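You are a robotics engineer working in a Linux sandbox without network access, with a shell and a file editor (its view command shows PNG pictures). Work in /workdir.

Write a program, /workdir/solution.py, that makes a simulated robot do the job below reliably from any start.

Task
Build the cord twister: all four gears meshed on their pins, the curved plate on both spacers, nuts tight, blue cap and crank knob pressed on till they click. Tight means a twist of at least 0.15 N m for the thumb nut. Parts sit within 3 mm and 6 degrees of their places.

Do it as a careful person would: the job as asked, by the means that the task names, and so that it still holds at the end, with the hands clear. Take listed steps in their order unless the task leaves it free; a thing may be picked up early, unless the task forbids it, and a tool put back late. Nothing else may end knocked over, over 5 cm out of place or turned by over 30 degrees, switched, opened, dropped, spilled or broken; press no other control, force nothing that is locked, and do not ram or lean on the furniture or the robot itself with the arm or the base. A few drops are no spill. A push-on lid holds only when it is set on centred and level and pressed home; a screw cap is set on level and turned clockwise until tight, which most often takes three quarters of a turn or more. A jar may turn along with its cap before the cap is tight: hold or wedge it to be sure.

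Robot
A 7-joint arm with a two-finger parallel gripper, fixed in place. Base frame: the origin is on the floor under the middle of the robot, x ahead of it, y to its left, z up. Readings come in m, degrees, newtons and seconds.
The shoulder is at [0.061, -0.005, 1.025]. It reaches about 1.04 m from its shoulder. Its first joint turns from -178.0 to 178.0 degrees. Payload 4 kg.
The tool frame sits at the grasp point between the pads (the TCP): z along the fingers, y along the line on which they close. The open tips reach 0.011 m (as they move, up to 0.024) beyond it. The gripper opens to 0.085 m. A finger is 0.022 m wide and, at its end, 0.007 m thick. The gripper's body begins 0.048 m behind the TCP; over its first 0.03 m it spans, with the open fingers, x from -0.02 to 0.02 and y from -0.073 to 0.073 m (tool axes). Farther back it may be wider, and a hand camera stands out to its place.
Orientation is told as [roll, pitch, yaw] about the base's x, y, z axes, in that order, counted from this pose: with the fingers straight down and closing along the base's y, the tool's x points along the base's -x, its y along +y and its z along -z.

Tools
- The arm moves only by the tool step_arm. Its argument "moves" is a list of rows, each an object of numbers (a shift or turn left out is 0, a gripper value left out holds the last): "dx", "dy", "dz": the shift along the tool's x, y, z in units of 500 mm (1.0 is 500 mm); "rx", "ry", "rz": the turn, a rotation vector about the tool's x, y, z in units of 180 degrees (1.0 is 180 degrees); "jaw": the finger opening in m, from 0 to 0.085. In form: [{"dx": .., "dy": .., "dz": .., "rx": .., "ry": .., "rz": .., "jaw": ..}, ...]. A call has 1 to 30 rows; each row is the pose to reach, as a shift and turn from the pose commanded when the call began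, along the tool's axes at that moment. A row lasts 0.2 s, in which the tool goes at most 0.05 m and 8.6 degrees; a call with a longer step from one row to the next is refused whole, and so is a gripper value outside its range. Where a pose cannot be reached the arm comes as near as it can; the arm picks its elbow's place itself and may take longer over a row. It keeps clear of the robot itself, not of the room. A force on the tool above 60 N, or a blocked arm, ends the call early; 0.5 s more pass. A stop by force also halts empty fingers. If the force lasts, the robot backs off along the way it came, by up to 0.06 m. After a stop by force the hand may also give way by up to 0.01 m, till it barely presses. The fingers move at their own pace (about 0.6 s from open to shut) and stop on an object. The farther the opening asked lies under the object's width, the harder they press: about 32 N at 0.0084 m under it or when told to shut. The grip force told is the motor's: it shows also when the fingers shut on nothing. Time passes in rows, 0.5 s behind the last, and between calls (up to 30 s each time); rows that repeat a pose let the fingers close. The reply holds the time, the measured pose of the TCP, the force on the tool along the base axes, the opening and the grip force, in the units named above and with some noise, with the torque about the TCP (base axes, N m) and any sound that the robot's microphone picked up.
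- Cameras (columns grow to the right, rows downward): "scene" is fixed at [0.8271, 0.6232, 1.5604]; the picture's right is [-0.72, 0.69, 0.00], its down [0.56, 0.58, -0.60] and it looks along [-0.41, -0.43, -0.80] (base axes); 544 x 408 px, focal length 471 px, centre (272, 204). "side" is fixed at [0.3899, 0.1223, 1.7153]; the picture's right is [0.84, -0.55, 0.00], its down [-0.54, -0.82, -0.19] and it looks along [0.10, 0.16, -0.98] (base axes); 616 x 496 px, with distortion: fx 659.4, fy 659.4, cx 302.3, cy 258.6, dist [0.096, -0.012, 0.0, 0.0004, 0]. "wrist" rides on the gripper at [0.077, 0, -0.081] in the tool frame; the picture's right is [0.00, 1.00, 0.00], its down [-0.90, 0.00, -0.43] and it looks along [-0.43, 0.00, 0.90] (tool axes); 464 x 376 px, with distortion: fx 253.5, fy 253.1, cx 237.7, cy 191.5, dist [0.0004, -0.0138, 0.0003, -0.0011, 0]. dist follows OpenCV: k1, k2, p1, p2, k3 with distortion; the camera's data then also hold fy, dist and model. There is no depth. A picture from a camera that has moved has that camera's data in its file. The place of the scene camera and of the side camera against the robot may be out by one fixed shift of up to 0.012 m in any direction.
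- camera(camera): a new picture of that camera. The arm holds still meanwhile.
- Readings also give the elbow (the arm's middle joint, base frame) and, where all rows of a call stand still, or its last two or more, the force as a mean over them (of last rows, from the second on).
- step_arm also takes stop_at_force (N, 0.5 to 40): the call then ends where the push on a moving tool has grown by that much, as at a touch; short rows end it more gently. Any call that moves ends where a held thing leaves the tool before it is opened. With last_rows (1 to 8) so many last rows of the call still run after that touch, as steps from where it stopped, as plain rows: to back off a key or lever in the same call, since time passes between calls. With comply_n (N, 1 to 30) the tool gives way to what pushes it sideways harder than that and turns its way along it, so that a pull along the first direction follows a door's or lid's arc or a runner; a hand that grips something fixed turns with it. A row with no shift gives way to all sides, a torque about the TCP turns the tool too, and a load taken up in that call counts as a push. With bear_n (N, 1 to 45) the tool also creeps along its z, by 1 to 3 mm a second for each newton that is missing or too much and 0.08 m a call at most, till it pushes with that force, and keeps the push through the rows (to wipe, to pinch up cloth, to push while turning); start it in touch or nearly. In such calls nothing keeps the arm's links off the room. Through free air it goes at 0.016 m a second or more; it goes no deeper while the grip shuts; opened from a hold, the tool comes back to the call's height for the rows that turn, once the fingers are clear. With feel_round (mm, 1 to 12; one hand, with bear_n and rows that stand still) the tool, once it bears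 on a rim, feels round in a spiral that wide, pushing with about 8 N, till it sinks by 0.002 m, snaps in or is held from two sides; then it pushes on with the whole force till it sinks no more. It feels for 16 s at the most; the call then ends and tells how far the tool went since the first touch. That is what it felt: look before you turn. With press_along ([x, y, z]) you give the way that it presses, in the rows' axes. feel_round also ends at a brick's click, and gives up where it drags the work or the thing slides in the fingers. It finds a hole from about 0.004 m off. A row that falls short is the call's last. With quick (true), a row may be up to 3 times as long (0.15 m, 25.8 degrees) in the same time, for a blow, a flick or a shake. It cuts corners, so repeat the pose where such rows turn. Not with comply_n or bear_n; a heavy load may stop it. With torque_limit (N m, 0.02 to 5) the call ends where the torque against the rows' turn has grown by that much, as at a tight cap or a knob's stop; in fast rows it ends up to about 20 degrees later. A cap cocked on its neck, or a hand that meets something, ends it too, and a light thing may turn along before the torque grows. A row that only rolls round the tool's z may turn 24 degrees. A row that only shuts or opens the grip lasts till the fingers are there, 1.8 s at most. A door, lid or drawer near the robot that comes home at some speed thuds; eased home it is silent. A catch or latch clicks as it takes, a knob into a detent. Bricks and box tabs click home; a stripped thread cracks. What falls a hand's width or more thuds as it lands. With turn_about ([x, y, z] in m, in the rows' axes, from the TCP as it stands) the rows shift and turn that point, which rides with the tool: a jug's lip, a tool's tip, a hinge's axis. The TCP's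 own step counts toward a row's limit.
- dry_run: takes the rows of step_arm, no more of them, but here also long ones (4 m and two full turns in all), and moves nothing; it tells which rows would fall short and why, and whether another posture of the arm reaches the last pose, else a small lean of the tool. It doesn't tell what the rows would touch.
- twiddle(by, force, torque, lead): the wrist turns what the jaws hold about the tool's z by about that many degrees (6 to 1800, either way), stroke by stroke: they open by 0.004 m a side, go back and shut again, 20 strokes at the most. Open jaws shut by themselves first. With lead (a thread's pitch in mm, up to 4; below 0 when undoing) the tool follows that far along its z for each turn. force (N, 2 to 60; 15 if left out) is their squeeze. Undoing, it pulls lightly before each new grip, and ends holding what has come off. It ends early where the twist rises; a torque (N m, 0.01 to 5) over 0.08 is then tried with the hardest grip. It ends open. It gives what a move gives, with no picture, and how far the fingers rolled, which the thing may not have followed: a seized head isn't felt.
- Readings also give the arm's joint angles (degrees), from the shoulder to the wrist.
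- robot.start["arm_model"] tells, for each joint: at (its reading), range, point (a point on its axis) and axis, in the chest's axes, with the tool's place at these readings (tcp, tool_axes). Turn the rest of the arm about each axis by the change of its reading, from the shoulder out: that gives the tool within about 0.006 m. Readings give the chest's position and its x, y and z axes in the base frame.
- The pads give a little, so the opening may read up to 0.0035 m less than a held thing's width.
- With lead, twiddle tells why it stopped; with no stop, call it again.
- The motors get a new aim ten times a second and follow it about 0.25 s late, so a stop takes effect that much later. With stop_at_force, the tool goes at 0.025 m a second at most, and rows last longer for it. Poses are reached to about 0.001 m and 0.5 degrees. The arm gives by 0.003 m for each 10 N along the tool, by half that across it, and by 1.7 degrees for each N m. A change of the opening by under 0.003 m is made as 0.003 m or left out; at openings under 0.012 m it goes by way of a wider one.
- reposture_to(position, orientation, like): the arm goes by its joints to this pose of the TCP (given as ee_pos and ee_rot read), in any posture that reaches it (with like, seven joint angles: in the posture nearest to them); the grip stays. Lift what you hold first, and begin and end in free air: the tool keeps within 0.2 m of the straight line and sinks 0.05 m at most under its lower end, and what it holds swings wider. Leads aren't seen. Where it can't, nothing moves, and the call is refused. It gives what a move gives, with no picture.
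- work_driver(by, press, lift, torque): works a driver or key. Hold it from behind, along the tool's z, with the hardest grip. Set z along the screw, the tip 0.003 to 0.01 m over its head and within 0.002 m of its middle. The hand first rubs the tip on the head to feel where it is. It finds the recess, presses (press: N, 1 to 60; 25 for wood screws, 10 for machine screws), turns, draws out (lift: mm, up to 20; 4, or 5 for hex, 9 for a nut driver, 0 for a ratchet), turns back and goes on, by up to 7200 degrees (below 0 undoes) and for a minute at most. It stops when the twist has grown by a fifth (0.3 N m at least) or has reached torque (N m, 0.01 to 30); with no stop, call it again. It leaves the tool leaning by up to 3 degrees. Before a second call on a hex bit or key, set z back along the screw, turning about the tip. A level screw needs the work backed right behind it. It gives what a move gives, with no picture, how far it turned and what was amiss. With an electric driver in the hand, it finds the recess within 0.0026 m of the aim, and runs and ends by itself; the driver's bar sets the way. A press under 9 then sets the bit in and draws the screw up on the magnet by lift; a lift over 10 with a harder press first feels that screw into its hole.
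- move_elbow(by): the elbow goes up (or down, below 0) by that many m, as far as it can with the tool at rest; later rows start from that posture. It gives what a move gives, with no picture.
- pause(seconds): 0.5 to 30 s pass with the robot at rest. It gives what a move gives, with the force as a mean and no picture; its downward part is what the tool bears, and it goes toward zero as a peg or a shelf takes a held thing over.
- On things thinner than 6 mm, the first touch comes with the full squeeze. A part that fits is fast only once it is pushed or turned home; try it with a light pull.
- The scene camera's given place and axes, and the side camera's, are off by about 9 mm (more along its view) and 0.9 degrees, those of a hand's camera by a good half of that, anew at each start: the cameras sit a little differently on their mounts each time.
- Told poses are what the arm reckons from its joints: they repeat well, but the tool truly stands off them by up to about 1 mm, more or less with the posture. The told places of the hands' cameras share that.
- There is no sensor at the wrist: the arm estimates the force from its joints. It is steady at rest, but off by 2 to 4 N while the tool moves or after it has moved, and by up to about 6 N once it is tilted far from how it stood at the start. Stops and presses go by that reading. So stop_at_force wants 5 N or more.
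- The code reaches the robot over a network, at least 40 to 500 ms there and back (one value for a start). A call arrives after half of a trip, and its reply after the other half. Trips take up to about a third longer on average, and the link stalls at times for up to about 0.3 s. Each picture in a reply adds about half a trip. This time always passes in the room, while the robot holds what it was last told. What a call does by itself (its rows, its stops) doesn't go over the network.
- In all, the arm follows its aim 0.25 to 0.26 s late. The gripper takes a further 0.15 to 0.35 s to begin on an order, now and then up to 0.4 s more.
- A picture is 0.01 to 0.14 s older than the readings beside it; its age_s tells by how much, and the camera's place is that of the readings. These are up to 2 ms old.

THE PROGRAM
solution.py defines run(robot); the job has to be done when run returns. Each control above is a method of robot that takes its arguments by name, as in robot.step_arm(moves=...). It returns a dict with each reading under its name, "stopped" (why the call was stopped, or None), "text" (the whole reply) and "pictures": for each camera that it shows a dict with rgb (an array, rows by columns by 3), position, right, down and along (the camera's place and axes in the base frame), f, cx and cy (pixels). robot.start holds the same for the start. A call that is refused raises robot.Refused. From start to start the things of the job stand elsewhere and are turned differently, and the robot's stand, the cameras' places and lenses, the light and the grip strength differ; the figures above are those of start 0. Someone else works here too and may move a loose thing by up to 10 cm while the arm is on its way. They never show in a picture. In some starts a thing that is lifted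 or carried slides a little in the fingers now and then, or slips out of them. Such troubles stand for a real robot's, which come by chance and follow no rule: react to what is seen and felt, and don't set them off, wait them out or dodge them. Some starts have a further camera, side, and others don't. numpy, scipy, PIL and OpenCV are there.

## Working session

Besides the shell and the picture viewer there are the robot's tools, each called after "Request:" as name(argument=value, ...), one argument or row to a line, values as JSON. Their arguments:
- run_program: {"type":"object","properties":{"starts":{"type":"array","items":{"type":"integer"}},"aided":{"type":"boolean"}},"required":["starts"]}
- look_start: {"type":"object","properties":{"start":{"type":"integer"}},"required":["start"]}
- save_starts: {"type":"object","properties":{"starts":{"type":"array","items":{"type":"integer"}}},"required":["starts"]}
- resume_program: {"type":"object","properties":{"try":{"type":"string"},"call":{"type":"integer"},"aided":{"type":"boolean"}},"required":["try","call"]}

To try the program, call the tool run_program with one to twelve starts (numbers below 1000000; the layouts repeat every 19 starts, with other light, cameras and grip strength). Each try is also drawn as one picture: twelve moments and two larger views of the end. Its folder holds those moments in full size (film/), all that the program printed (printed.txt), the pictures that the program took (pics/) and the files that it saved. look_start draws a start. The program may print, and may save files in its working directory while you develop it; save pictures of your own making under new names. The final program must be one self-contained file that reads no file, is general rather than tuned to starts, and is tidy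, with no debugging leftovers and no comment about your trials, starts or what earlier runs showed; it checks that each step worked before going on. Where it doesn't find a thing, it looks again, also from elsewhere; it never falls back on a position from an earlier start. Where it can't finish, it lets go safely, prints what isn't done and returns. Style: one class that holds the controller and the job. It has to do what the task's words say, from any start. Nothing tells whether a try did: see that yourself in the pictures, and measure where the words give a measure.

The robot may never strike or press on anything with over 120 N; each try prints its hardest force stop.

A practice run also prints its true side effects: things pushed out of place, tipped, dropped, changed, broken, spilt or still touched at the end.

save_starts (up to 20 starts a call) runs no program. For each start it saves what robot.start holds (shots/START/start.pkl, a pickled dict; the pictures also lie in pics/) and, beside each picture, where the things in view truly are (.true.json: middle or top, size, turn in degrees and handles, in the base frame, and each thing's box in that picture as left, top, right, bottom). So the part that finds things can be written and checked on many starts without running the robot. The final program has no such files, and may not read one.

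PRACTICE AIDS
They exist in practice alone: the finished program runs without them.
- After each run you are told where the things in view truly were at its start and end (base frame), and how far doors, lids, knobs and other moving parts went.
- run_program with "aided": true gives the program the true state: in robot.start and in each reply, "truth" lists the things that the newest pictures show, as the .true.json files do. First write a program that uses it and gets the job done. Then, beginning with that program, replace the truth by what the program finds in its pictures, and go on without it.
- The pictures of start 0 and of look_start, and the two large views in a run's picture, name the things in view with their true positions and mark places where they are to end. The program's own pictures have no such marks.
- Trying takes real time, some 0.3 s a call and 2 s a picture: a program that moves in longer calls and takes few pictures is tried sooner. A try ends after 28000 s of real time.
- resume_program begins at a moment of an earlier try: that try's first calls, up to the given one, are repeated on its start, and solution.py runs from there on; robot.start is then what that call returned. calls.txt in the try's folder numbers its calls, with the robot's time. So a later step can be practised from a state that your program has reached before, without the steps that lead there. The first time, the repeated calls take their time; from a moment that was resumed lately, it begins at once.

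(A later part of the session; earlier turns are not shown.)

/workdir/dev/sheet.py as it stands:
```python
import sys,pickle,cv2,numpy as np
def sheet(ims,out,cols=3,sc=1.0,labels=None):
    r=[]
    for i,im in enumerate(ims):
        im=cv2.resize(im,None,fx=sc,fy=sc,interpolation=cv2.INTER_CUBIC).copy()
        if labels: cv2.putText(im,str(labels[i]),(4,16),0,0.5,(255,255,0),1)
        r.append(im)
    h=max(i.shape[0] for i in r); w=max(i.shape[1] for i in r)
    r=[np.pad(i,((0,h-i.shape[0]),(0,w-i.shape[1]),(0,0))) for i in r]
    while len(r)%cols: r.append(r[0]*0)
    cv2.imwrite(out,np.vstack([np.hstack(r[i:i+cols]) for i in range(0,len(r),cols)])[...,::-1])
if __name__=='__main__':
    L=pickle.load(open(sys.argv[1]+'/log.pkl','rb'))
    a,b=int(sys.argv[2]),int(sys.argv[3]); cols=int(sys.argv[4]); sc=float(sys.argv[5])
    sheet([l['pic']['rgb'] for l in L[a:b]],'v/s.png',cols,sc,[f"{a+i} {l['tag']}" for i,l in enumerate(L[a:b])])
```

```bash
cd /workdir; sed -n 520,860p src/x_job.py
```

```text
        along = (inverse(goal) @ self.tcp)[:3, 3] * [1, 0, 1]
        self.held = Record(kind=part_kind, width=move.width, origin=part.pose,
                           hold=frame(-along) @ inverse(move.grasp))
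        self.forget(part)
        self.go(shifted(self.tcp, 15 * MM * UP), stride=5 * MM)

    def check_hold(self, *views):
        """Fits the held part to pictures, for it may have turned or slid in the fingers.  They
        tell little along their line of sight, so slides are tried one way at a time.  Returns
        how far the part is from where it was thought to be."""
        held, part_kind, hand = self.held, self.held.kind, views[-1].hand
        views = [Record(**{**vars(covered(view, self.built()[1:])), "pose": views[-1].pose})
                 for view in views]
        pivot, before = hand @ frame((tip_reach(held.width) - 6 * MM) * UP), hand @ held.hold
        spins = {RED_GEAR.name: (0, -3, 3, -6, 6), HOOK_GEAR.name: (0, -7, 7)}
        pose, score = max((refine_pose(views, part_kind, before @ spin(a),
                                       (0.5, 0.5, 0.3, 1.5, 1.5, 2), solids=part_kind.rough,
                                       pivot=pivot)
                           for a in spins.get(part_kind.name, [0])), key=lambda fit: fit[1])
        fits, across = [(pose, score)], pivot[:3, 1]
        level = unit(np.cross(UP, across))
        pivot = frame(pivot[:3, 3], np.c_[level, across, np.cross(level, across)])
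        slides = ([((x, 0, 0), (2, 0.5, 0.2)) for x in (-3, 0, 3)]
                  + [((0, 0, drop), (0.2, 0.5, 2)) for drop in (3, 6)])
        for (slide, sigma), tip in product(slides, (0, -10, 10)):
            start = nudged(pivot, [*slide, 0, tip, 0]) @ inverse(pivot) @ pose
            slid, score = refine_pose(views, part_kind, start, (*sigma, 1, 6, 1),
                                      (5, 3.5, 2.5, 2, 1.5, 1.5), part_kind.rough, pivot)
            fits.append((slid, score - 0.05 - 9 * farthest(part_kind, pose, slid)))
        self.last_hold = fits
        pose = max(fits, key=lambda fit: fit[1])[0]
        held.hold = inverse(hand) @ pose
        return farthest(part_kind, before, pose)

    def aim(self, place, height=0.0):
        """The tool's pose that has the held part so many millimetres over a place."""
        return shifted(place, height * MM * UP) @ inverse(self.held.hold)

    def gap(self, place):
        """How many millimetres the held part is over a place."""
        return ((self.tcp @ self.held.hold)[2, 3] - place[2, 3]) / MM

    def release(self):
        """Opens the fingers and lifts them off.  Returns the part as it was held last."""
        part, self.held = Record(kind=self.held.kind, pose=self.tcp @ self.held.hold), None
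        self.set_jaw(self.opening + RELEASE_GAP + MM)
        return part

    def set_down(self, target):
        self.travel(self.aim(target, 25))
        self.check_hold(self.look())
        self.go_freely(self.aim(target, 8), stride=10 * MM)
        self.go(self.aim(target, -0.5), stride=2 * MM, settle=1, stop_at_force=6)
        self.note(self.release())
        self.go(shifted(self.tcp, 30 * MM * UP), stride=10 * MM)

    def set_aside(self):
        """Puts the held part on a free spot of the felt."""
        self.rise(0.1)
        held, relief = self.held, self.relief()
        room = make_room(self.table, relief, self.shoulder)
        part = Record(kind=held.kind, pose=self.tcp @ held.hold)
        spots = free_spots(self.table, self.board, relief, held.kind)
        choices = []
        for tilt in held.kind.rests if spots else ():
            targets, costs = resting_targets(part, tilt, spots, room)
            costs = costs + hand_cost(targets @ inverse(held.hold),
                                      finger_points(held.width + RELEASE_GAP), room)
            choices.append((costs.min(), targets[costs.argmin()]))
        cost, target = min(choices, key=lambda choice: choice[0], default=(np.inf, None))
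        self.set_down(target if np.isfinite(cost) else held.origin)

    # ------------------------------------------------------------ fitting

    def place_for(self, slot, turned):
        """The held part's seat as it is known now, turned about its own axis."""
        return self.base @ seat_of(self.held.kind, slot, self.phase) @ spin(turned)

    def wiggle(self, reach, push, angle):
        """Presses the held part down lightly while it goes to and fro over its pin."""
        along = np.tile([0.5, 1, 0.5, -0.5, -1, -0.5], 5)[:27]
        across = np.interp(np.arange(27), [0, 6, 20, 26], [0, 0.7, -0.7, 0])
        steps = reach * np.c_[along, across, np.zeros(27)] @ turn([0, 0, angle]).T - push * UP
        self.shift(*steps, -push * UP, -push * UP)

    def check_base(self, view):
        if not (self.refit([view]) or self.refit([view], slack=4)):
            raise RuntimeError("the base isn't where it was")

    def dip(self, place):
        """Lowers the held part a little way at a place.  Tells whether it went on."""
        entry = ENTRY[self.held.kind.name]
        self.go_freely(self.aim(place, entry + 2), stride=10 * MM, settle=1)
        self.go_freely(self.aim(place, entry - 3.7), settle=1)
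        return self.gap(place) < entry - 1.9

    def feel_for_pin(self, place, attempt):
        """The place, if the held part goes onto its pin there, if need be with a wiggle."""
        if not self.dip(place):
            self.wiggle(2.2 + attempt, 0, 60 * attempt)
        return place if self.gap(place) < ENTRY[self.held.kind.name] - 1.9 else None

    def feel_for_hole(self, place, attempt):
        """The place where the held knob's peg goes in, or None.  It is lifted from dip to dip,
        for rubbing would turn the gear; the dips lie along the camera's line of sight."""
        axes = turn([0, 0, heading(self.tcp[:3, :3] @ SIGHT_LINE)])
        for along in (-0.5, -2, 1, -3.5, 2.5):
            spot = shifted(place, axes @ [along, (0, 1, -1)[attempt], 0] * MM)
            if self.dip(spot):
                return spot
            self.shift((0, 0, 6), (0, 0, 6))
        return None

    def start_on(self, slot, turned):
        """Brings the held part over its pin and a little way onto it.  Returns its seat."""
        part_kind = self.held.kind
        entry = ENTRY[part_kind.name]
        feel = self.feel_for_hole if part_kind is KNOB else self.feel_for_pin
        self.travel(self.aim(self.place_for(slot, turned), entry + 42))
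        earlier = [self.look()]
        self.check_base(*earlier)
        self.go_freely(self.aim(self.place_for(slot, turned), entry + 9), stride=20 * MM)
        for attempt in range(3):
            view = self.look()
            slide, earlier = self.check_hold(*earlier, view), []
            if slide > 4 * MM and part_kind.name in FASTENED and self.attempt < 2:
                raise RuntimeError(f"the {part_kind.name} slid in the fingers")
            self.check_base(view)
            place = self.place_for(slot, turned)
            found = feel(place, attempt)
            if found is not None:
                return found
            self.go_freely(self.aim(place, entry + 14), stride=10 * MM)
            self.go_freely(self.aim(place, entry + 9 + 3 * attempt))
        raise RuntimeError(f"the {part_kind.name} didn't find its place")

    def lower(self, place):
        """Slides the held part down its pin, past steps and other gears' teeth."""
        part_kind, gap = self.held.kind, np.inf
        for attempt, twist in enumerate((9, -9, 18, 4, -4, 13, -13)):
            self.go(self.aim(place, -0.5), stride=4 * MM, settle=1, stop_at_force=6)
            before, gap = gap, self.gap(place)
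            if gap < 1.5 or max(before, gap) < 3:
                return
            if part_kind is HOOK_GEAR and gap > 7:
                self.go_freely(self.aim(place, gap + 1.5))
                self.go_freely(self.aim(place @ spin(twist), gap + 1.5))
                self.go(self.aim(place @ spin(twist), gap - 2.5), settle=1)
                if self.gap(place) < gap - 1.2:
                    place = place @ spin(twist)
            else:
                self.wiggle(min(1.8 + 0.3 * attempt, 2.7), 1.5, 70 * attempt)
        raise RuntimeError(f"the {part_kind.name} didn't go down")

    def rest_nut(self, place):
        """Lowers the held nut till the thread bears it, and not the stud's tip."""
        wiggles = 0
        for _ in range(6):
            before = self.gap(place)
            self.shift((0, 0, -1), (0, 0, -1))
            if self.gap(place) > before - 0.4:
                if before < 6 + wiggles:
                    break
                self.wiggle(2, 0, 70 * wiggles)
                wiggles += 1

    def press(self, place):
        """Pushes the held part down step by step, till it clicks or the push is firm."""
        rest = self.reply["force"][2]
        self.go(self.aim(place, 2), stride=2 * MM, settle=1, stop_at_force=6)
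        for _ in range(14):
            push, gap = self.reply["force"][2] - rest, self.gap(place)
            if self.clicked or push > 22 or gap < -2:
                return
            if push > 9 and gap > 4:
                raise RuntimeError(f"the {self.held.kind.name} didn't go on")
            self.shift((0, 0, -1.5), (0, 0, -1.5))

    def over(self, place, height, opening):
        """The easiest pose with the fingers straight down, their tips so high over a place."""
        easy = heading(place[:3, 3] - self.shoulder) + 180
        poses = np.array([frame(place[:3, 3] + (height + tip_reach(opening)) * UP,
                                tool_axes(easy + yaw)) for yaw in (0, 30, -30, 60, -60, 90, -90)])
        room = self.room()
        return poses[np.argmin(np.minimum(hand_cost(poses, finger_points(opening), room), 9))]

    def press_from_above(self, part_kind, place):
        """Presses a part home with the shut fingers."""
        goal = self.over(place, part_kind.top + 12 * MM, 0)
        self.travel(goal, 0)
        self.go(shifted(goal, -30 * MM * UP), stride=2 * MM, stop_at_force=30)
        self.go(shifted(goal, 20 * MM * UP), stride=15 * MM)

    def seen_at(self, part, lean):
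        """Looks at a part on its pin.  Returns its fit, with its offset from its seat."""
        views = self.close_views(apply(self.seat(part), part.kind.top / 2 * UP), lean)
        self.refit(views)
        others = [other for other in self.built()[1:] if other.kind is not part.kind]
        views = [covered(view, others) for view in views]
        pose, score = max((fit_part(views, part.kind, shifted(self.seat(part), height * MM * UP),
                                    (1, 1, 2, 4, 4, 10)) for height in (0, 2, 4, 6, 8)),
                          key=lambda fit: fit[1])
        self.last_seen = views, pose, score
        return Record(kind=part.kind, pose=pose, score=score,
                      offset=(inverse(self.seat(part)) @ pose)[:3, 3] / MM)

    def height_on_pin(self, part, least, leans=(38, 28)):
        """How many millimetres a part is over its seat; infinite if none of the looks shows it
        on its pin with at least this score."""
        for lean in leans:
            seen = self.seen_at(part, lean)
            if seen.score > least and np.hypot(*seen.offset[:2]) < 3:
                return seen.offset[2]
        return np.inf

    def tighten(self, nut, height):
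        """Runs a nut down its stud from this height.  Tells whether the wrist felt it tight."""
        place = self.seat(nut)
        goal = self.over(place, (np.clip(height, 0, 6.5) + 2.5) * MM, NUT.width)
        self.travel(shifted(goal, 30 * MM * UP), NUT.width + 10 * MM)
        self.refit([self.look()])
        goal = shifted(goal, (self.seat(nut) - place)[:3, 3])
        self.go(goal, stride=10 * MM, settle=1, stop_at_force=8)
        if self.miss(goal) > 3 * MM:
            raise RuntimeError("the fingers met something beside the thumb nut")
        for _ in range(4):
            self.read(self.robot.twiddle(by=1800, force=15, torque=NUT_TORQUE, lead=1.0))
            tight = "rose to the torque" in self.reply["text"]
            if tight or self.tcp[2, 3] < place[2, 3] + tip_reach(NUT.width) + MM:
                break
        self.go(shifted(self.tcp, 30 * MM * UP), stride=10 * MM)
        return tight

    def fit(self, part_kind, slot):
        """Brings one part to its seat, by way of the felt if it has to be taken anew."""
        for _ in range(6):
            part, move = self.choose(part_kind, slot)
            if move.way == "drag":
                self.drag(part, move)
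                continue
            self.pick(part, move)
            if move.way == "fit":
                break
            self.set_down(move.target)
        else:
            raise RuntimeError(f"the {part_kind.name} couldn't be set upright")
        turned = heading((inverse(self.place_for(slot, 0)) @ move.target)[:3, 0])
        place = self.start_on(slot, turned)
        if part_kind is NUT:
            self.rest_nut(place)
        elif part_kind is CAP or part_kind is KNOB:
            self.press(place)
        else:
            self.lower(place)
        part = self.release()
        self.go(shifted(self.tcp, 30 * MM * UP), stride=10 * MM)
        if part_kind is RED_GEAR:
            self.phase = heading((inverse(self.base) @ part.pose)[:3, 0])
        self.fitted.append(Record(kind=part_kind, slot=slot))

    def finish(self, part):
        """Checks that a part is on its pin, makes it fast, and checks that it sits."""
        fastened, tight = part.kind.name in FASTENED, False
        for _ in range(5):
            fast = fastened and (tight if part.kind is NUT else self.clicked)
            height = self.height_on_pin(part, 0.25 if fast else 0.4)
            if fast == fastened and height < (2 if part.kind is NUT else 3):
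                return
            if height == np.inf or not fastened:
                self.fitted.pop()
                raise RuntimeError(f"the {part.kind.name} doesn't sit on its place")
            if part.kind is NUT:
                tight = self.tighten(part, height)
            else:
                self.press_from_above(part.kind, self.seat(part))
        raise RuntimeError(f"the {part.kind.name} didn't get fast")

    def adopt(self, part):
        """Counts a part as put on if it has come to rest on its pin after all."""
        limit = ENTRY[part.kind.name] - 2 if part.kind.name in FASTENED else 2.5
        if part.kind is not RED_GEAR and self.height_on_pin(part, 0.47, [38]) < limit:
            self.fitted.append(part)
            self.loose = [other for other in self.loose if not overlap(self.built()[-1], other)]

    def do_step(self, part_kind, slot):
        before, self.clicked = len(self.fitted), False
        for self.attempt in range(ATTEMPTS):
            try:
                if self.attempt:
                    self.recover()
                if self.attempt and len(self.fitted) == before:
                    self.adopt(Record(kind=part_kind, slot=slot))
                if len(self.fitted) == before:
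                    self.fit(part_kind, slot)
                self.finish(self.fitted[-1])
                return
            except self.troubles as trouble:
                print(f"{part_kind.name}: {trouble}")
        raise RuntimeError(f"the {part_kind.name} couldn't be fitted")

    def recover(self):
        if self.held:
            self.set_aside()
        self.rise(0.1)
        self.survey()

    def withdraw(self):
        """Sets down what is held and takes the hand clear."""
        for _ in range(0 if self.heights is None else 4):
            try:
                if self.held:
                    self.set_aside()
                self.rise(0.16)
                return
            except self.troubles as trouble:
                print(f"withdrawing: {trouble}")

    def build(self):
        try:
            self.find_the_work()
            while self.todo:
                self.do_step(*self.todo[0])
                self.todo.pop(0)
            print("The cord twister is built.")
        except self.troubles as trouble:
            names = ", ".join(part_kind.name for part_kind, _ in self.todo)
            print(f"Not done, as {trouble}. Still to be fitted: {names}.")
        self.withdraw()


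def run(robot):
    TwisterBuilder(robot).build()
```

```bash
cd /workdir; cat src/j_plan.py; cat dev/wrap.py
```

```text
# ---------------------------------------------------------------- room for the hand

def relief_of(table, parts, under=None):
    """The heights of the parts' skins, over those of another map."""
    heights = np.zeros(MAP_SIZE[::-1], np.float32) if under is None else under.copy()
    for part in parts:
        points = apply(inverse(table) @ part.pose, part.kind.skin)
        np.maximum.at(heights, cells_of(points), points[:, 2])
    return heights


def ground_of(table, board, base):
    """The heights of the table, the board and the base's top."""
    points = apply(table, MAP_GRID)
    heights = np.where(within(board, BOARD_SIZE, points), BOARD_HEIGHT, 0)
    return np.float32(np.where(within(base, BASE_SIZE, points), base[2, 3] - table[2, 3], heights))


def clutter_of(heights, known):
    """What was measured over and above the known things.  Behind the board, all that wasn't
    seen counts as tall."""
    over = (heights > cv2.dilate(known, disc(3)) + 5 * MM).astype(np.uint8)
    over = cv2.morphologyEx(over, cv2.MORPH_OPEN, np.ones((3, 3), np.uint8), anchor=(1, 1))
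    _, labels, stats, _ = cv2.connectedComponentsWithStats(over)
    over &= (stats[:, cv2.CC_STAT_AREA] > 30)[labels]
    unseen = (np.isnan(heights) & (MAP_GRID[..., 1] > 0.15)).astype(np.uint8)
    unseen = cv2.morphologyEx(unseen, cv2.MORPH_OPEN, disc(4))
    measured = cv2.medianBlur(np.nan_to_num(heights), 3)
    return np.float32(np.where(unseen, 0.09, np.where(over, measured, 0)))


def relief_points(relief, middle, floor):
    """Points within the things that stand higher than floor, round a point of the map."""
    near = (np.linalg.norm((MAP_GRID - middle)[..., :2], axis=2) < 0.1) & (relief > floor)
    return np.vstack([MAP_GRID[near] + (floor + share * (relief[near, None] - floor)) * UP
                      for share in (0.25, 0.5, 0.75, 1)])


def make_room(table, relief, shoulder, margin=1):
    """The relief, widened for the fingers, for their comfort and for the bulk behind them."""
    return Record(to_map=inverse(table), shoulder=shoulder, bare=relief,
                  tight=cv2.dilate(relief, disc(margin)), loose=cv2.dilate(relief, disc(3)),
                  wide=cv2.dilate(relief, disc(6)))


def finger_points(opening, blocks=5):
    """Points along the edges of the fingers."""
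    points = []
    for index, (half, outline) in enumerate(finger_blocks(opening)[:blocks]):
        corners = cv2.convexHull(np.float32(outline))[:, 0]
        if index > 2:
            corners = cv2.approxPolyDP(corners, 1.0, True)[:, 0]
        ring = [a + t * (b - a) for a, b in zip(corners, np.roll(corners, -1, 0))
                for t in np.linspace(0, 1, int(np.linalg.norm(b - a) / 7) + 1, endpoint=False)]
        points += [(x, side * y, z) for x in np.linspace(-half, half, 5 if index == 0 else 3)
                   for y, z in ring for side in (-1, 1)]
    return np.array(points) * MM


def bulk_points():
    """Points on the gripper's body, the wrist and the camera."""
    body = [radius * direction(a) + z * UP for a in range(0, 360, 24)
            for radius, z in ((24, -50), (39, -68), (40, -95), (45, -130), (48, -180), (48, -240),
                              (50, -300))]
    camera = [MOUNT[:3, 3] / MM + (x, y, z) for x in (-30, -10, 10, 25) for y in (-26, -9, 9, 26)
              for z in (8, -18, -45)]
    return np.array(body + camera) * MM


BULK = bulk_points()


def headroom(poses, points, to_map, *reliefs):
    """For each relief and pose, how far the lowest of the points is over the relief."""
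    gaps = []
    for batch in np.array_split(np.float32(to_map @ poses), len(poses) // 100 + 1):
        spots = np.float32(points) @ batch[:, :3, :3].transpose(0, 2, 1) + batch[:, None, :3, 3]
        cells = cells_of(spots)
        gaps.append([(spots[..., 2] - relief[cells]).min(1) for relief in reliefs])
    return np.hstack(gaps)


def lean_of(poses):
    return np.degrees(np.arccos(np.clip(-poses[..., 2, 2], -1, 1)))


def hand_cost(poses, fingers, room):
    """How awkward each tool pose is; infinite where the hand has no room or can't get there."""
    tight, loose = headroom(poses, fingers, room.to_map, room.tight, room.loose)
    bulk, = headroom(poses, BULK, room.to_map, room.wide)
    cost = np.full(len(poses), np.inf)
    free = (tight > 1.2 * MM) & (bulk > 5 * MM)
    if free.any():
        strain, _ = postures(poses[free], room.shoulder)
        cost[free] = np.where(strain < 1, strain, np.inf)
    return (cost + (lean_of(poses) / 55) ** 2 + 0.4 * (loose < 0)
            + np.clip(0.3 - tight / (8 * MM), 0, 1) + np.clip(0.6 - bulk / (30 * MM), 0, 1))


# ---------------------------------------------------------------- choosing a grasp

def side_grasps(part_kind):
    """Ways to hold a part across its axis, closing along y: poses of the tool, and costs."""
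    low, high = part_kind.grip
    line = np.c_[np.zeros((40, 2)), np.linspace(low, high, 40)]
    tip = tip_reach(part_kind.width)
    corners = finger_points(part_kind.width, 2)
    floor = low if part_kind.teeth in (10, 24) else -np.inf
    poses, costs = [], []
    leans = (0, 10, 20, 30, 37, 45, 53, 60, 75, 90, 105, 120, 135, 150)
    for lean in np.unique(np.outer((-1, 1), leans)):
        axes = tool_axes(0, lean)
        for x in np.arange(-7.5, 8, 2.5) * MM:
            for z in np.arange(low - (6.5 if part_kind is NUT else 1.5) * MM, high, 1.25 * MM):
                pose = frame([x, 0, z] - tip * axes[:, 2], axes)
                across, _, ahead = apply(inverse(pose), line).T
                on_pad = (np.abs(across) < 9.5 * MM) & (ahead < tip - MM)
                length = on_pad.mean() * (high - low)
                if length > 2.5 * MM and apply(pose, corners)[:, 2].min() > floor:
                    poses.append(pose)
                    costs.append(7 * MM / min(length, 14 * MM)
                                 + (across[on_pad].mean() / (10 * MM)) ** 2
                                 + (4 * MM / (tip - ahead[on_pad].mean())) ** 2 / 4)
    return np.array(poses), np.array(costs)


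def cross_grasps(heights, width, depths, leans, cost):
    """Ways to hold a lying part from above, at these heights on its axis, with the fingertips
    so many millimetres beyond the axis."""
    ways = list(product(heights, depths, leans, (-1, 1)))
    poses = [frame(height * UP, tool_axes(0, side * lean))
             @ frame((depth * MM - tip_reach(width)) * UP) for height, depth, lean, side in ways]
    return np.array(poses), np.array([cost + 0.35 * (max(depths) - way[1]) for way in ways])


def end_grasps(part_kind):
    """Ways to hold a lying part by its two ends, even askew."""
    length, faces = part_kind.top, (1.5, 3.5) if part_kind is KNOB else 2.5
    poses, costs = [], []
    for skew, x, depth, flip in product((0, -8, 8, -16, 16), range(-6, 7), (4, 6), (0, 180)):
        pose = (frame(length / 2 * UP, turn([90, 0, 0]) @ tool_axes(flip + skew))
                @ frame([x * MM, 0, depth * MM - tip_reach(length)]))
        off = (np.abs(apply(inverse(pose), [0 * UP, length * UP])[:, 0]) / MM - faces).max()
        if off < 8:
            poses.append(pose)
            costs.append(2.5 + (max(off, 0) / 5) ** 2 + (skew / 20) ** 2 + 0.2 * (depth < 5))
    return np.array(poses), np.array(costs)


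def grasp_family(poses, costs, places, width, gap):
    """Each way of holding at each place, given with its cost; the fingers open by gap more."""
    return Record(poses=np.concatenate([place @ poses for place, _ in places]),
                  costs=np.concatenate([costs + cost for _, cost in places]),
                  style=np.tile(np.arange(len(poses)), len(places)), width=width, gap=gap)


def grasp_families(part):
    """The grasps that a part offers, as poses of the tool in the part's frame."""
    part_kind = part.kind
    poses, costs = side_grasps(part_kind)
    level = heading(part.pose[2, :2])
    places = [(spin(level + a), 0.0) for a in range(0, 360, 15)]
    if part_kind is PLATE:
        places = [(spin(a) @ frame([0, 52.8 * MM, 0]) @ spin(flip), 0.5 * (a != 0))
                  for a in np.arange(-3, 4) * 22.5 for flip in (0, 180)]
    if part_kind is KNOB:
        costs = costs + 0.5 * (poses[:, 2, 0] > 0)
    families = [grasp_family(poses, costs + extra, places, part_kind.width, gap)
                for gap, extra in ((11 * MM, 0.0), (6 * MM, 0.4))]
    if is_toppled(part):
        by_rim = cross_grasps([HOOK_RIM], HOOK_RIM_WIDTH, (8, 5), range(90, 181, 15), 1.2)
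        families += [grasp_family(*by_rim, places, HOOK_RIM_WIDTH, gap * MM) for gap in (11, 6)]
    if is_lying(part):
        places = [(spin(level + a), 0.0) for a in range(0, 360, 3)]
        heights = np.interp((0.15, 0.5), (0, 1), part_kind.grip)
        shallow = cross_grasps(heights, part_kind.width, (1, 2, 3), [90], 2.6)
        families += [grasp_family(*shallow, places, part_kind.width, 6 * MM),
                     grasp_family(*end_grasps(part_kind), places[::2], part_kind.top, 8 * MM)]
        if part_kind is KNOB:
            by_neck = cross_grasps([KNOB_NECK], KNOB_NECK_WIDTH, (4, 2), (90, 105, 120), 2.2)
            families.append(grasp_family(*by_neck, places, KNOB_NECK_WIDTH, 8 * MM))
    return families


def holding_points(family, gap):
    return np.r_[finger_points(family.width + gap), finger_points(family.width, 1)]


def best_move(part, families, targets, target_costs, room, steepest=62):
    """The best way to carry a part to one of the targets, which all have the same tilt."""
    best = None
    for family in families if np.isfinite(target_costs).any() else ():
        here, there = part.pose @ family.poses, targets[0] @ family.poses
        usable = np.flatnonzero((np.abs(here[:, 2, 1]) < 0.33) & (np.abs(there[:, 2, 1]) < 0.33)
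                                & (lean_of(here) < 62) & (lean_of(there) < steepest))
        if not len(usable):
            continue
        costs = (family.costs[usable] + 2 * np.abs(here[usable, 2, 1])
                 + hand_cost(here[usable], holding_points(family, family.gap), room))
        bounds = costs + (lean_of(there[usable]) / 55) ** 2 + target_costs.min()
        fingers, tries = holding_points(family, RELEASE_GAP), np.zeros(len(family.style), int)
        for i in np.argsort(bounds):
            if bounds[i] >= (best.cost - 0.1 if best else np.inf) or tries.sum() > 150:
                break
            grasp, style = family.poses[usable[i]], family.style[usable[i]]
            if tries[style] < 2:
                tries[style] += 1
                totals = costs[i] + target_costs + hand_cost(targets @ grasp, fingers, room)
                if totals.min() < (best.cost if best else np.inf):
                    best = Record(cost=totals.min(), grasp=grasp, target=targets[totals.argmin()],
                                  width=family.width, gap=family.gap)
    return best


def seat_targets(part_kind, place):
    """The turns in which a part may be put on its seat, with their costs."""
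    step = 360 if part_kind is PLATE else 36 if part_kind is HOOK_GEAR else 10
    angles = np.arange(0, 360, step)
    costs = (wrap(angles) / 90) ** 4 if part_kind is RED_GEAR else 0.0 * angles
    return np.array([place @ spin(a) for a in angles]), costs


def free_spots(table, board, relief, part_kind):
    """Points on the felt with room round them for a part, and their costs."""
    radius = part_kind.top / 2 if part_kind is KNOB else part_kind.radius
    felt = within(board, BOARD_SIZE, apply(table, MAP_GRID), -radius - 6 * MM)
    room = cv2.distanceTransform(np.uint8(relief < BOARD_HEIGHT + MM), cv2.DIST_L2, 3) * CELL
    room = np.where(felt, np.minimum(room - radius, 45 * MM), 0)
    spots = []
    while room.max() > 12 * MM and len(spots) < 10:
        at = np.unravel_index(room.argmax(), room.shape)
        spots.append((apply(table, MAP_GRID[at] + BOARD_HEIGHT * UP), 1 - room[at] / (45 * MM)))
        room[np.linalg.norm(MAP_GRID - MAP_GRID[at], axis=2) < 25 * MM] = 0
    return spots


def resting_targets(part, tilt, spots, room, roll=0):
    """Poses in which to set a part down at this tilt, rolled about its axis, with their costs."""
    axis = part.pose[:3, 2]
    level = swing(axis, turn(tilt * direction(heading(axis) + 90)) @ UP) @ part.pose[:3, :3]
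    level = level @ turn([0, 0, roll])
    turned = [resting(part.kind, np.zeros(3), turn([0, 0, a]) @ level) for a in range(0, 360, 20)]
    targets = np.array([shifted(pose, spot) for spot, _ in spots for pose in turned])
    costs = np.repeat([cost for _, cost in spots], len(turned))
    if 90 <= tilt < 180:
        costs += np.min([hand_cost(righting_grasps(part.kind, targets, lean),
                                   finger_points(part.kind.width + 11 * MM), room)
                         for lean in ((45,) if part.kind is KNOB else (55, -35))], 0)
    return targets, costs


def righting_grasps(part_kind, poses, lean):
    """For each pose of a lying part, a tool pose that comes at it from the side of its top."""
    grasps = []
    for pose in poses:
        axes = tool_axes(heading(pose[:3, 2]) + 180 * (lean < 0), lean)
        middle = apply(pose, part_kind.grip.mean() * UP)
        grasps.append(frame(middle - tip_reach(part_kind.width) * axes[:, 2], axes))
    return np.array(grasps)


def plan_move(part, place, room, spots):
    """How to bring a part to its seat or, failing that, to where it can be taken better.  A
    toppled hook gear is set down aslant, from where it tips upright by itself."""
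    twins = [part]
    if part.kind is SPACER and tilt_of(part.pose) > 50:
        twins.append(Record(kind=SPACER, pose=part.pose @ SPACER_FLIP))
    families = [grasp_families(twin) for twin in twins]

    def best_of(targets_for, steepest, way):
        moves = [(best_move(twin, family, *targets_for(twin), room, steepest), twin)
                 for twin, family in zip(twins, families)]
        moves = [Record(**vars(move), start=twin.pose, way=way) for move, twin in moves if move]
        return min(moves, key=lambda move: move.cost, default=None)

    steepest = 62 if part.kind is KNOB else 32
    move = best_of(lambda twin: seat_targets(twin.kind, place), steepest, "fit")
    tilts = (30, HOOK_LYING) if is_toppled(part) else part.kind.rests[:2]
    rolls = range(0, 360, 30) if tilt_of(part.pose) > 150 else [0]
    for tilt, roll in product(tilts, rolls) if spots else ():
        if not move or move.cost > 4:
            other = best_of(lambda twin: resting_targets(twin, tilt, spots, room, roll), 62,
                            "stage")
            move = other if not move or other and other.cost < move.cost - 1.5 else move
    return move


def slides_of(part, room, heights, drop):
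    """Straight paths along which a part stays on the table, meets nothing, and is never more
    than drop over the ground; and for each, how far the part ends from other things."""
    paths = np.array([[shifted(part.pose, way * MM * direction(a))
                       for way in np.linspace(0, length, 6)]
                      for length in (15, 25, 40, 60) for a in range(0, 360, 15)])
    gaps, = headroom(paths[:, 1:].reshape(-1, 4, 4), part.kind.skin[::3], room.to_map, room.bare)
    ends = cells_of(room.to_map @ paths[:, -1] @ np.r_[part.kind.middle, 1])
    seen = cv2.blur(np.float32(heights > -5 * MM), (21, 21))[ends]
    good = ((gaps > -2.5 * MM) & (gaps < drop)).reshape(-1, 5).all(1) & (seen > 0.8)
    clear = cv2.distanceTransform(np.uint8(room.bare < BOARD_HEIGHT + MM), cv2.DIST_L2, 3) * CELL
    return paths[good], clear[ends][good]


def path_costs(paths, grasps, opening, room):
    """For each path of a part and each grasp, how awkward the tool's worst pose on it is."""
    tools = (paths[:, :, None] @ grasps).reshape(-1, 4, 4)
    costs = hand_cost(tools, finger_points(opening), room) + 2 * np.abs(tools[:, 2, 1])
    return costs.reshape(*paths.shape[:2], len(grasps)).max(1)


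def best_drag(part, paths, grasps, opening, room, end_costs):
    lengths = np.linalg.norm(paths[:, -1, :3, 3] - part.pose[:3, 3], axis=1)
    costs = path_costs(paths, grasps, opening, room) + (end_costs + lengths / (100 * MM))[:, None]
    if not np.isfinite(costs).any():
        return None
    path, way = np.unravel_index(costs.argmin(), costs.shape)
    return Record(cost=costs[path, way], grasp=grasps[way], start=part.pose,
                  target=paths[path, -1], width=opening, gap=0, way="drag")


def plan_drag(part, room, heights):
    """How to slide a lying part, under the half-open fingertips, to where it can be taken."""
    if not is_lying(part):
        return None
    width, level = part.kind.width, heading(part.pose[2, :2])

    def astride(opening, depth):
        ways, _ = cross_grasps([np.interp(0.3, (0, 1), part.kind.grip)], opening, [depth], [90], 0)
        ways = np.concatenate([spin(level + a) @ ways for a in range(0, 360, 5)])
        return ways[lean_of(part.pose @ ways) < 35]

    paths, _ = slides_of(part, room, heights, 4.5 * MM)
    taking = path_costs(paths[:, -1:], astride(width, 3), width + 11 * MM, room).min(1)
    return best_drag(part, paths, astride(0.8 * width, -0.3 * width / MM), 0.8 * width, room,
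                     2 * taking)


def plan_nudge(part, room, heights):
    """How to draw any part into the open, with the shut fingertips pressing on its top."""
    points = apply(part.pose, part.kind.skin[inside(part.kind.solids, part.kind.skin)])
    top = points[points[:, 2] > points[:, 2].max() - MM]
    top = top[np.linalg.norm(top - top.mean(0), axis=1).argmin()]
    tools = np.array([frame(top, tool_axes(yaw, lean)) @ frame(-(tip_reach(0) + MM) * UP)
                      for yaw in range(0, 360, 30) for lean in (0, 15)])
    paths, clear = slides_of(part, room, heights, BOARD_HEIGHT + BASE_HEIGHT)
    return best_drag(part, paths, inverse(part.pose) @ tools, 0, room,
                     np.maximum(3 - clear / (20 * MM), 0))


# ---- dev wrapper
import os,pickle,time,traceback,sys
class Dev(TwisterBuilder):
    def __init__(s,robot):
        s.out=open('log.txt','w'); s.t0=time.time(); s.n=0; s.truth=None; s.pics=[]; s.calls=0; s.step='survey'
        np.set_printoptions(precision=1,suppress=True,linewidth=200)
        for name in ('step_arm','camera','twiddle','reposture_to','pause'):
            def counted(f=getattr(robot,name),**k):
                try: r=f(**k)
                except robot.Refused as x: s.say('REFUSED',str(x)[:100]); raise
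                s.calls+=1; return r
            setattr(s,'_'+name,counted)
        s.start_=robot.start
        proxy=Record(start=robot.start,Refused=robot.Refused,**{n:getattr(s,'_'+n) for n in ('step_arm','camera','twiddle','reposture_to','pause')})
        cam=proxy.camera
        def camera(**k):
            o=cam(**k); s.truth=o.get('truth'); s.pic=o['pictures'][k['camera']]; return o
        proxy.camera=camera
        super().__init__(proxy)
    def say(s,*a):
        print('c%d t%.0f'%(s.calls,s.reply['t']),*[('%.2f'%x if isinstance(x,(float,np.floating)) else x) for x in a],file=s.out,flush=True)
    def read(s,o):
        if hasattr(s,'reply'):
            who='<'.join(f.name for f in traceback.extract_stack()[-2:-8:-1] if f.name not in('follow','go','go_freely','shift','read','w','swing_to'))[:40]
            ex=' / '.join(l[:70] for l in o['text'].split('\n') if l.split(':')[0] not in ('t','ee_pos','ee_rot','force','ft_torque','grip_width','gripper_force','joint angles','elbow','chest position','chest axes','mean force') and not l.startswith('joints allow'))
            s.reply=o; s.say('   .',who,'z%.1f'%(o['ee_pos'][2]*1000-781),'F',o['force'],'w%.1f'%(o['grip_width']*1000),'q',[int(q) for q in o['joint angles']],ex)
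        super().read(o)
    def look(s):
        v=super().look(); who=traceback.extract_stack()[-2].name
        os.makedirs('rgb',exist_ok=True); fn='rgb/%d.npy'%len(s.pics); np.save(fn,s.pic['rgb'])
        s.pics.append(dict(tag=who,step=s.step,call=s.calls,pic={**s.pic,'rgb':fn},tcp=s.tcp,w=s.opening,truth=s.truth,mount=s.mount,hand=v.hand,base=s.base,white=s.white,phase=s.phase,fitted=[(p.kind.name,p.slot) for p in s.fitted],held=s.held and (s.held.kind.name,s.held.hold.copy(),s.held.width)))
        v.index=len(s.pics)-1; return v
    def err(s,K,pose):
        T=[t for t in s.truth or [] if 'centre' in t and (t['name']==K.name or K is PLATE and 'plate' in t['name'])]
        if not T: return ''
        c=apply(pose,[0,.0254,.003] if K is PLATE else [0,0,K.top/2]); t=min(T,key=lambda t:np.linalg.norm(c-t['centre']))
        return 'err %s tilt %.0f/%s'%((c-t['centre'])*1000,tilt_of(pose),t.get('tilt'))+(' yaw %.1f'%wrap(heading(pose[:3,0])-t['yaw'],360/K.teeth if K is HOOK_GEAR else 360) if K in(PLATE,RED_GEAR,HOOK_GEAR) else '')
    def calibrate(s,views,base):
        r=super().calibrate(views,base); dm=inverse(MOUNT)@s.mount; s.say('CAL',r,dm[:3,3]*1000,turn_vector(dm),s.base is not None and s.base[:3,3]*1000); return r
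    def take_stock(s,views):
        super().take_stock(views); s.say('STOCK',' '.join('%s:%02d/%02d@%d,%d'%(p.kind.name[-4:],(p.merit-p.score)*100,p.score*100,*p.pose[:2,3]*1000) for p in s.loose))
    def locate(s,part):
        m=part.merit; r=super().locate(part); f,V=s.last_found; s.pics[-1]['found']=(f.kind.name,f.pose); s.say('LOCATE p%d'%V[1].index,f.kind.name,f.score,'merit',m,s.err(f.kind,f.pose)); return r
    def pick(s,part,m):
        f=lambda P:'%d/%d'%(lean_of(P)*np.sign(P[2,0]+1e-9),wrap(attitude(P,s.shoulder)[2]-heading(P[:3,3]-s.shoulder)-180))
        s.say('PLAN',m.cost,f(part.pose@m.grasp),'>',f(m.target@m.grasp),'gap',m.gap*1000,m.way,'t%d w%.0f'%(tilt_of(m.target),m.width*1e3)); p0=part.pose; s.last_pre=None; s.last_miss=np.eye(4)
        try: super().pick(part,m)
        finally:
            if s.last_pre:
                v,p,sc=s.last_pre; s.pics[v.index]['found']=(part.kind.name,p); s.say('PICK p%d'%v.index,sc,'moved',(p[:3,3]-p0[:3,3])*1000,s.err(part.kind,p),'w %.1f'%(s.opening*1000),'miss',s.last_miss[:3,3]*1000,turn_vector(s.last_miss))
    def drag(s,part,m):
        s.say('DRAG',m.cost,'lean %d'%lean_of(part.pose@m.grasp),(m.target-m.start)[:3,3]*1e3); super().drag(part,m)
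    def check_hold(s,*V):
        v=V[-1]; h=s.held.hold; r=super().check_hold(*V); F=s.last_hold; k=int(np.argmax([f[1] for f in F])); n=s.held.hold; m=s.held.kind.middle
        s.pics[v.index]['found']=(s.held.kind.name,v.hand@n)
        s.say('HOLD p%d'%v.index,F[0][1],'slid %.2f'%max(f[1] for f in F[1:]),'SLID' if k else '','far',r*1e3,(apply(n,m)-apply(h,m))*1000,turn_vector(n@inverse(h)),s.err(s.held.kind,v.hand@n)); return r
    def refit(s,views,base=None,slack=1):
        b,p=s.base,s.phase; r=super().refit(views,base,slack); d=inverse(b)@s.base
        s.say('REFIT',r,np.round(np.array(s.last_shares)*100),d[:3,3]*1000,'yaw %.1f phase %.1f'%(turn_vector(d)[2],s.phase-p)); return r
    def gap(s,place):
        g=super().gap(place); s.say('     gap %.1f'%g,apply(inverse(place),(s.tcp@s.held.hold)[:3,3])[:2]*1000); return g
    def seen_at(s,part,lean):
        K=part.kind; r=super().seen_at(part,lean); s.pics[-1]['found']=(K.name,r.pose); s.say('SEEN p%d'%(len(s.pics)-1),K.name,r.score,r.offset,s.err(K,r.pose)); return r
    def do_step(s,K,slot):
        s.step='%s%d'%(K.name[-4:],slot); s.say('==== STEP',K.name,slot,'real %.0f'%(time.time()-s.t0))
        if not hasattr(s,'rng'): s.rng=np.random.default_rng(int(abs(s.base[0,3])*1e7)%100000)
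        s.drop=s.rng.random()<DROP; pickle.dump(s.pics,open('log.pkl','wb'))
        st={k:getattr(s,k) for k in('mount','offsets','white','table','board','base','heights','phase')}
        st['loose']=[{**vars(p),'kind':p.kind.name} for p in s.loose]; st['fitted']=[{**vars(p),'kind':p.kind.name} for p in s.fitted]; st['todo']=len(s.todo); st['calls']=s.calls
        pickle.dump(st,open('state_%d.pkl'%(len(STEPS)-len(s.todo)),'wb')); super().do_step(K,slot)
    def follow(s,poses,jaw=None,**o):
        if s.held and getattr(s,'drop',False) and not o and any(f.name=='travel' for f in traceback.extract_stack()) and (np.linalg.norm((poses[-1]-s.tcp)[:2,3])>.03 or poses[-1][2,3]<s.tcp[2,3]-.01):
            rows=[row(inverse(s.tcp)@p) for p in poses]; k=int(s.rng.integers(len(rows))); rows[k]['jaw']=min(s.opening+.012,.085); rows+=[{**rows[-1]}]*3
            n,s.held,s.drop=s.held.kind.name,None,False; s.say('TESTDROP',n,k,len(poses)); s.read(s.robot.step_arm(moves=rows)); raise RuntimeError('test drop of the '+n)
        super().follow(poses,jaw,**o)
    def recover(s):
        s.say('#### RECOVER',s.attempt); super().recover()
    def finish(s,part):
        if SKIP_TWIDDLE and part.kind is NUT: s.seen_at(part,38)
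        else: super().finish(part)
    def find_the_work(s):
        if s.start_['t']<1: return super().find_the_work()
        for f in RESUME:
            st=pickle.load(open(f,'rb'))
            if f.split('/')[-2].split('start')[-1]==os.getcwd().split('start')[-1].split('_')[0]: break
        K={k.name:k for k in KINDS}; s.calls=st.pop('calls'); s.todo=STEPS[len(STEPS)-st.pop('todo'):]
        for k,v in st.items(): setattr(s,k,[Record(**{**p,'kind':K[p['kind']]}) for p in v] if k in('loose','fitted') else v)
def run(robot):
    d=Dev(robot)
    try: d.build()
    except Exception: print(traceback.format_exc()[-900:])
    finally:
        import resource; d.say('END real %.0f rss %d'%(time.time()-d.t0,resource.getrusage(0).ru_maxrss//1024)); pickle.dump(d.pics,open('log.pkl','wb'))
```

```bash
cd /workdir; cat dev/hl.sh dev/lg.sh; cat dev/lib.py | head -60; cat dev/p2.py; grep -n "STEP\|RECOVER\|TESTDROP" runs/029_start347/log.txt; cat runs/029_start347/printed.txt
```

```text
#!/bin/bash
/workdir/dev/lg.sh $1 $2 $3 ${4:-150} | grep -v ' \. \| gap [0-9-]*\.[0-9] \['
#!/bin/bash
# lg.sh run from to
awk -v a=$2 -v b=$3 '{c=substr($1,2)+0; if(c>=a&&c<=b) print}' /workdir/runs/$1/log.txt | sed 's/  */ /g; s/<fit<do_step.*z\(-\?[0-9]\)/ z\1/; s/<fit<do_[a-z<]*//; s/<fit[a-z<_]*//; s/, /,/g; s/stopped in row \([0-9]*\): the force on the tool changed.*/STOP\1/' | cut -c1-${4:-150}
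import sys,glob,pickle,json,time
sys.path.insert(0,'/workdir/dev')
from sheet import sheet
for _f in sorted(glob.glob('/workdir/src/[a-w]_*.py')): exec(compile(open(_f).read(),_f,'exec'))
np.set_printoptions(precision=2,suppress=True,linewidth=170)
def overlay(view,items,sc=4,pad=12,box=None):
    P=[]
    for solids,local in items:
        e=visible_edges(solids,inverse(local)[:3,3]); uv,n=trace(view,local,e); P.append(uv[in_sight(view,uv,apply(local,e[:,:3])[:,2])])
    uv=np.vstack(P)
    if box is None:
        if not len(uv): return np.zeros((10,10,3),np.uint8)
        lo=np.maximum(uv.min(0)-pad,0).astype(int); hi=(uv.max(0)+pad).astype(int)
    else: lo,hi=np.array(box[:2]),np.array(box[2:])
    im=view.rgb[lo[1]:hi[1],lo[0]:hi[0]].clip(0,255).astype(np.uint8)
    if sc>20: sc=sc/max(im.shape[:2])
    im=cv2.resize(im,None,fx=sc,fy=sc,interpolation=cv2.INTER_CUBIC)
    for q in ((uv-lo+0.5)*sc-0.5): cv2.circle(im,tuple(np.round(q).astype(int).tolist()),1,(0,255,0),-1)
    return im
def shapefit(build,g0,gs,layout,v0,vs,reaches=(4,3,2,2,1.5,1.5,1.5,1.2,1.2,1.2)):
    """joint fit of shape numbers g (nearest-edge derivative) and layout values"""
    from scipy.spatial import cKDTree
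    g=np.array(g0,float); v=np.array(v0,float); x0=np.r_[g,v]; sig=np.r_[gs,vs]; n=len(g)
    for reach in reaches:
        S=build(g); SS=[build(g+0.05*r) for r in np.eye(n)]; E=layout(v); M=[layout(v+0.02*r) for r in np.eye(len(v))]
        H=np.diag(1/sig**2); b=(x0-np.r_[g,v])/sig**2; sh=[]
        for k,(view,_,local) in enumerate(E):
            eye=inverse(local)[:3,3]; e=visible_edges(S,eye); uv,nm=trace(view,local,e); ok=in_sight(view,uv); e,uv,nm=e[ok],uv[ok],nm[ok]
            if len(e)<5: continue
            off,con=seek_edges(view,uv,nm,reach); J=np.zeros((len(e),len(sig)))
            for j in range(n):
                e2=visible_edges(SS[j],eye); d,i=cKDTree(e2[:,:3]).query(e[:,:3]); dd=e2[i,:3]-e[:,:3]; tt=unit(e[:,3:]+e2[i,3:]); dd-=tt*(dd*tt).sum(1)[:,None]
                dd[np.linalg.norm(dd,axis=1)>0.12*MM]=0
                J[:,j]=((pixels(view,apply(local,e[:,:3]+dd))-uv)*nm).sum(1)/0.05
            for j,o in enumerate(M):
                if not np.array_equal(o[k][2],local): J[:,n+j]=((pixels(view,apply(o[k][2],e[:,:3]))-uv)*nm).sum(1)/0.02
            tr=con**2/(con**2+0.13**2); w=tr/(1+(off/(0.4*reach))**2)
            H+=J.T@(J*w[:,None]); b+=J.T@(w*off); sh.append(np.mean(tr*np.exp(-.5*(off/.7)**2)))
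        d=1.2*np.linalg.solve(H,b); g+=d[:n]; v+=d[n:]
    return g,v,np.array(sh)
def load(r):
    L=pickle.load(open(f'/workdir/runs/{r}/log.pkl','rb'))
    for l in L:
        if 'pic' in l and isinstance(l['pic']['rgb'],str): l['pic']['rgb']=np.load(f'/workdir/runs/{r}/'+l['pic']['rgb'])
    return L
def rough_free():
    m=np.ones((376,464),np.uint8)
    cv2.fillPoly(m,[np.array([(0,376),(0,290),(40,285),(90,225),(150,225),(150,290),(105,376)]),np.array([(464,376),(464,290),(415,285),(360,225),(305,225),(305,290),(350,376)])],0)
    return m>0
def calibrated(r):
    L=load(r); x=np.load(f'/workdir/dev/x_{r}.npy'); V=[]
    for l in L[:-1]:
        v=make_view(l['pic']); v.cover=rough_free()*9.; v.told=shifted(v.told,-x[12:]); v.pose=nudged(v.told,x[:6]); v.tag=l['tag']; V.append(v)
    T=L[-1]['truth']; pl=[t for t in T if 'plate' in t['name']][0]; U=turn([0,0,pl['yaw']+90]); c=np.array(pl['centre'])-U@[0.2,0.03,0]; c[2]=0.75
    return V,T,frame(c,U)
RUNS=['005_start1','005_start5','005_start13','005_start15','005_start17','005_start18']
def kind_of(name):
    for k in KINDS:
        if k.name==name or (k is PLATE and 'plate' in name): return k
def felt_white(v,F):
exec(open('/workdir/dev/lib.py').read())
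from PIL import Image
rows=[]
for run,key,near in (('328','red',None),('331','red',None),('334','plate',None),('335','plate',None),('325','hook',(.58,.463))):
    V=views_of('028_start'+run); W=[v for v in V if v.l['tag']=='sweep'][-13:]
    T=[t for v in W for t in v.l['truth'] or [] if key in t['name'] and 'centre' in t]
    t=T[-1] if near is None else min(T,key=lambda t:np.linalg.norm(np.array(t['centre'][:2])-near))
    b=W[-1].l['base']; print(run,t,apply(inverse(b),t['centre'])*1e3)
    B=sorted(W,key=lambda v:np.linalg.norm(v.pose[:3,3]-t['centre']))[:4]
    ims=[cv2.resize(crop(v,t['centre'],85 if key!='hook' else 50,2),(360,360)) for v in B]; rows.append(np.hstack(ims))
    del V,W,B
Image.fromarray(np.vstack(rows)).save('/workdir/v/a.png')
22:c38 t53 ==== STEP big red gear 0 real 276
56:c69 t136 ==== STEP white hook gear 0 real 363
95:c105 t198 ==== STEP white hook gear 1 real 450
132:c139 t251 ==== STEP white hook gear 2 real 525
150:c157 t283 TESTDROP white hook gear 11 12
152:c158 t286 #### RECOVER 1
257:c274 t505 ==== STEP black spacer 0 real 906
275:c292 t538 TESTDROP black spacer 0 7
277:c293 t541 #### RECOVER 1
343:c367 t681 ==== STEP black spacer 1 real 1131
385:c405 t750 ==== STEP curved plate 0 real 1208
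401:c421 t778 TESTDROP curved plate 9 12
403:c422 t782 #### RECOVER 1
449:c478 t874 #### RECOVER 2
529:c560 t1051 #### RECOVER 3
609:c644 t1232 #### RECOVER 4
687:c724 t1406 #### RECOVER 5
784:c829 t1601 ==== STEP thumb nut 0 real 2654
802:c847 t1633 TESTDROP thumb nut 6 15
804:c848 t1638 #### RECOVER 1
859:c911 t1736 ==== STEP thumb nut 1 real 2783
874:c926 t1762 TESTDROP thumb nut 15 24
876:c927 t1768 #### RECOVER 1
943:c1000 t1889 ==== STEP blue hub cap 0 real 2903
1024:c1054 t1998 ==== STEP crank knob 0 real 2981
white hook gear: test drop of the white hook gear
black spacer: test drop of the black spacer
curved plate: test drop of the curved plate
curved plate: the base isn't where it was
curved plate: the curved plate didn't go down
curved plate: the curved plate didn't go down
curved plate: the curved plate didn't go down
thumb nut: test drop of the thumb nut
thumb nut: test drop of the thumb nut
The cord twister is built.
```

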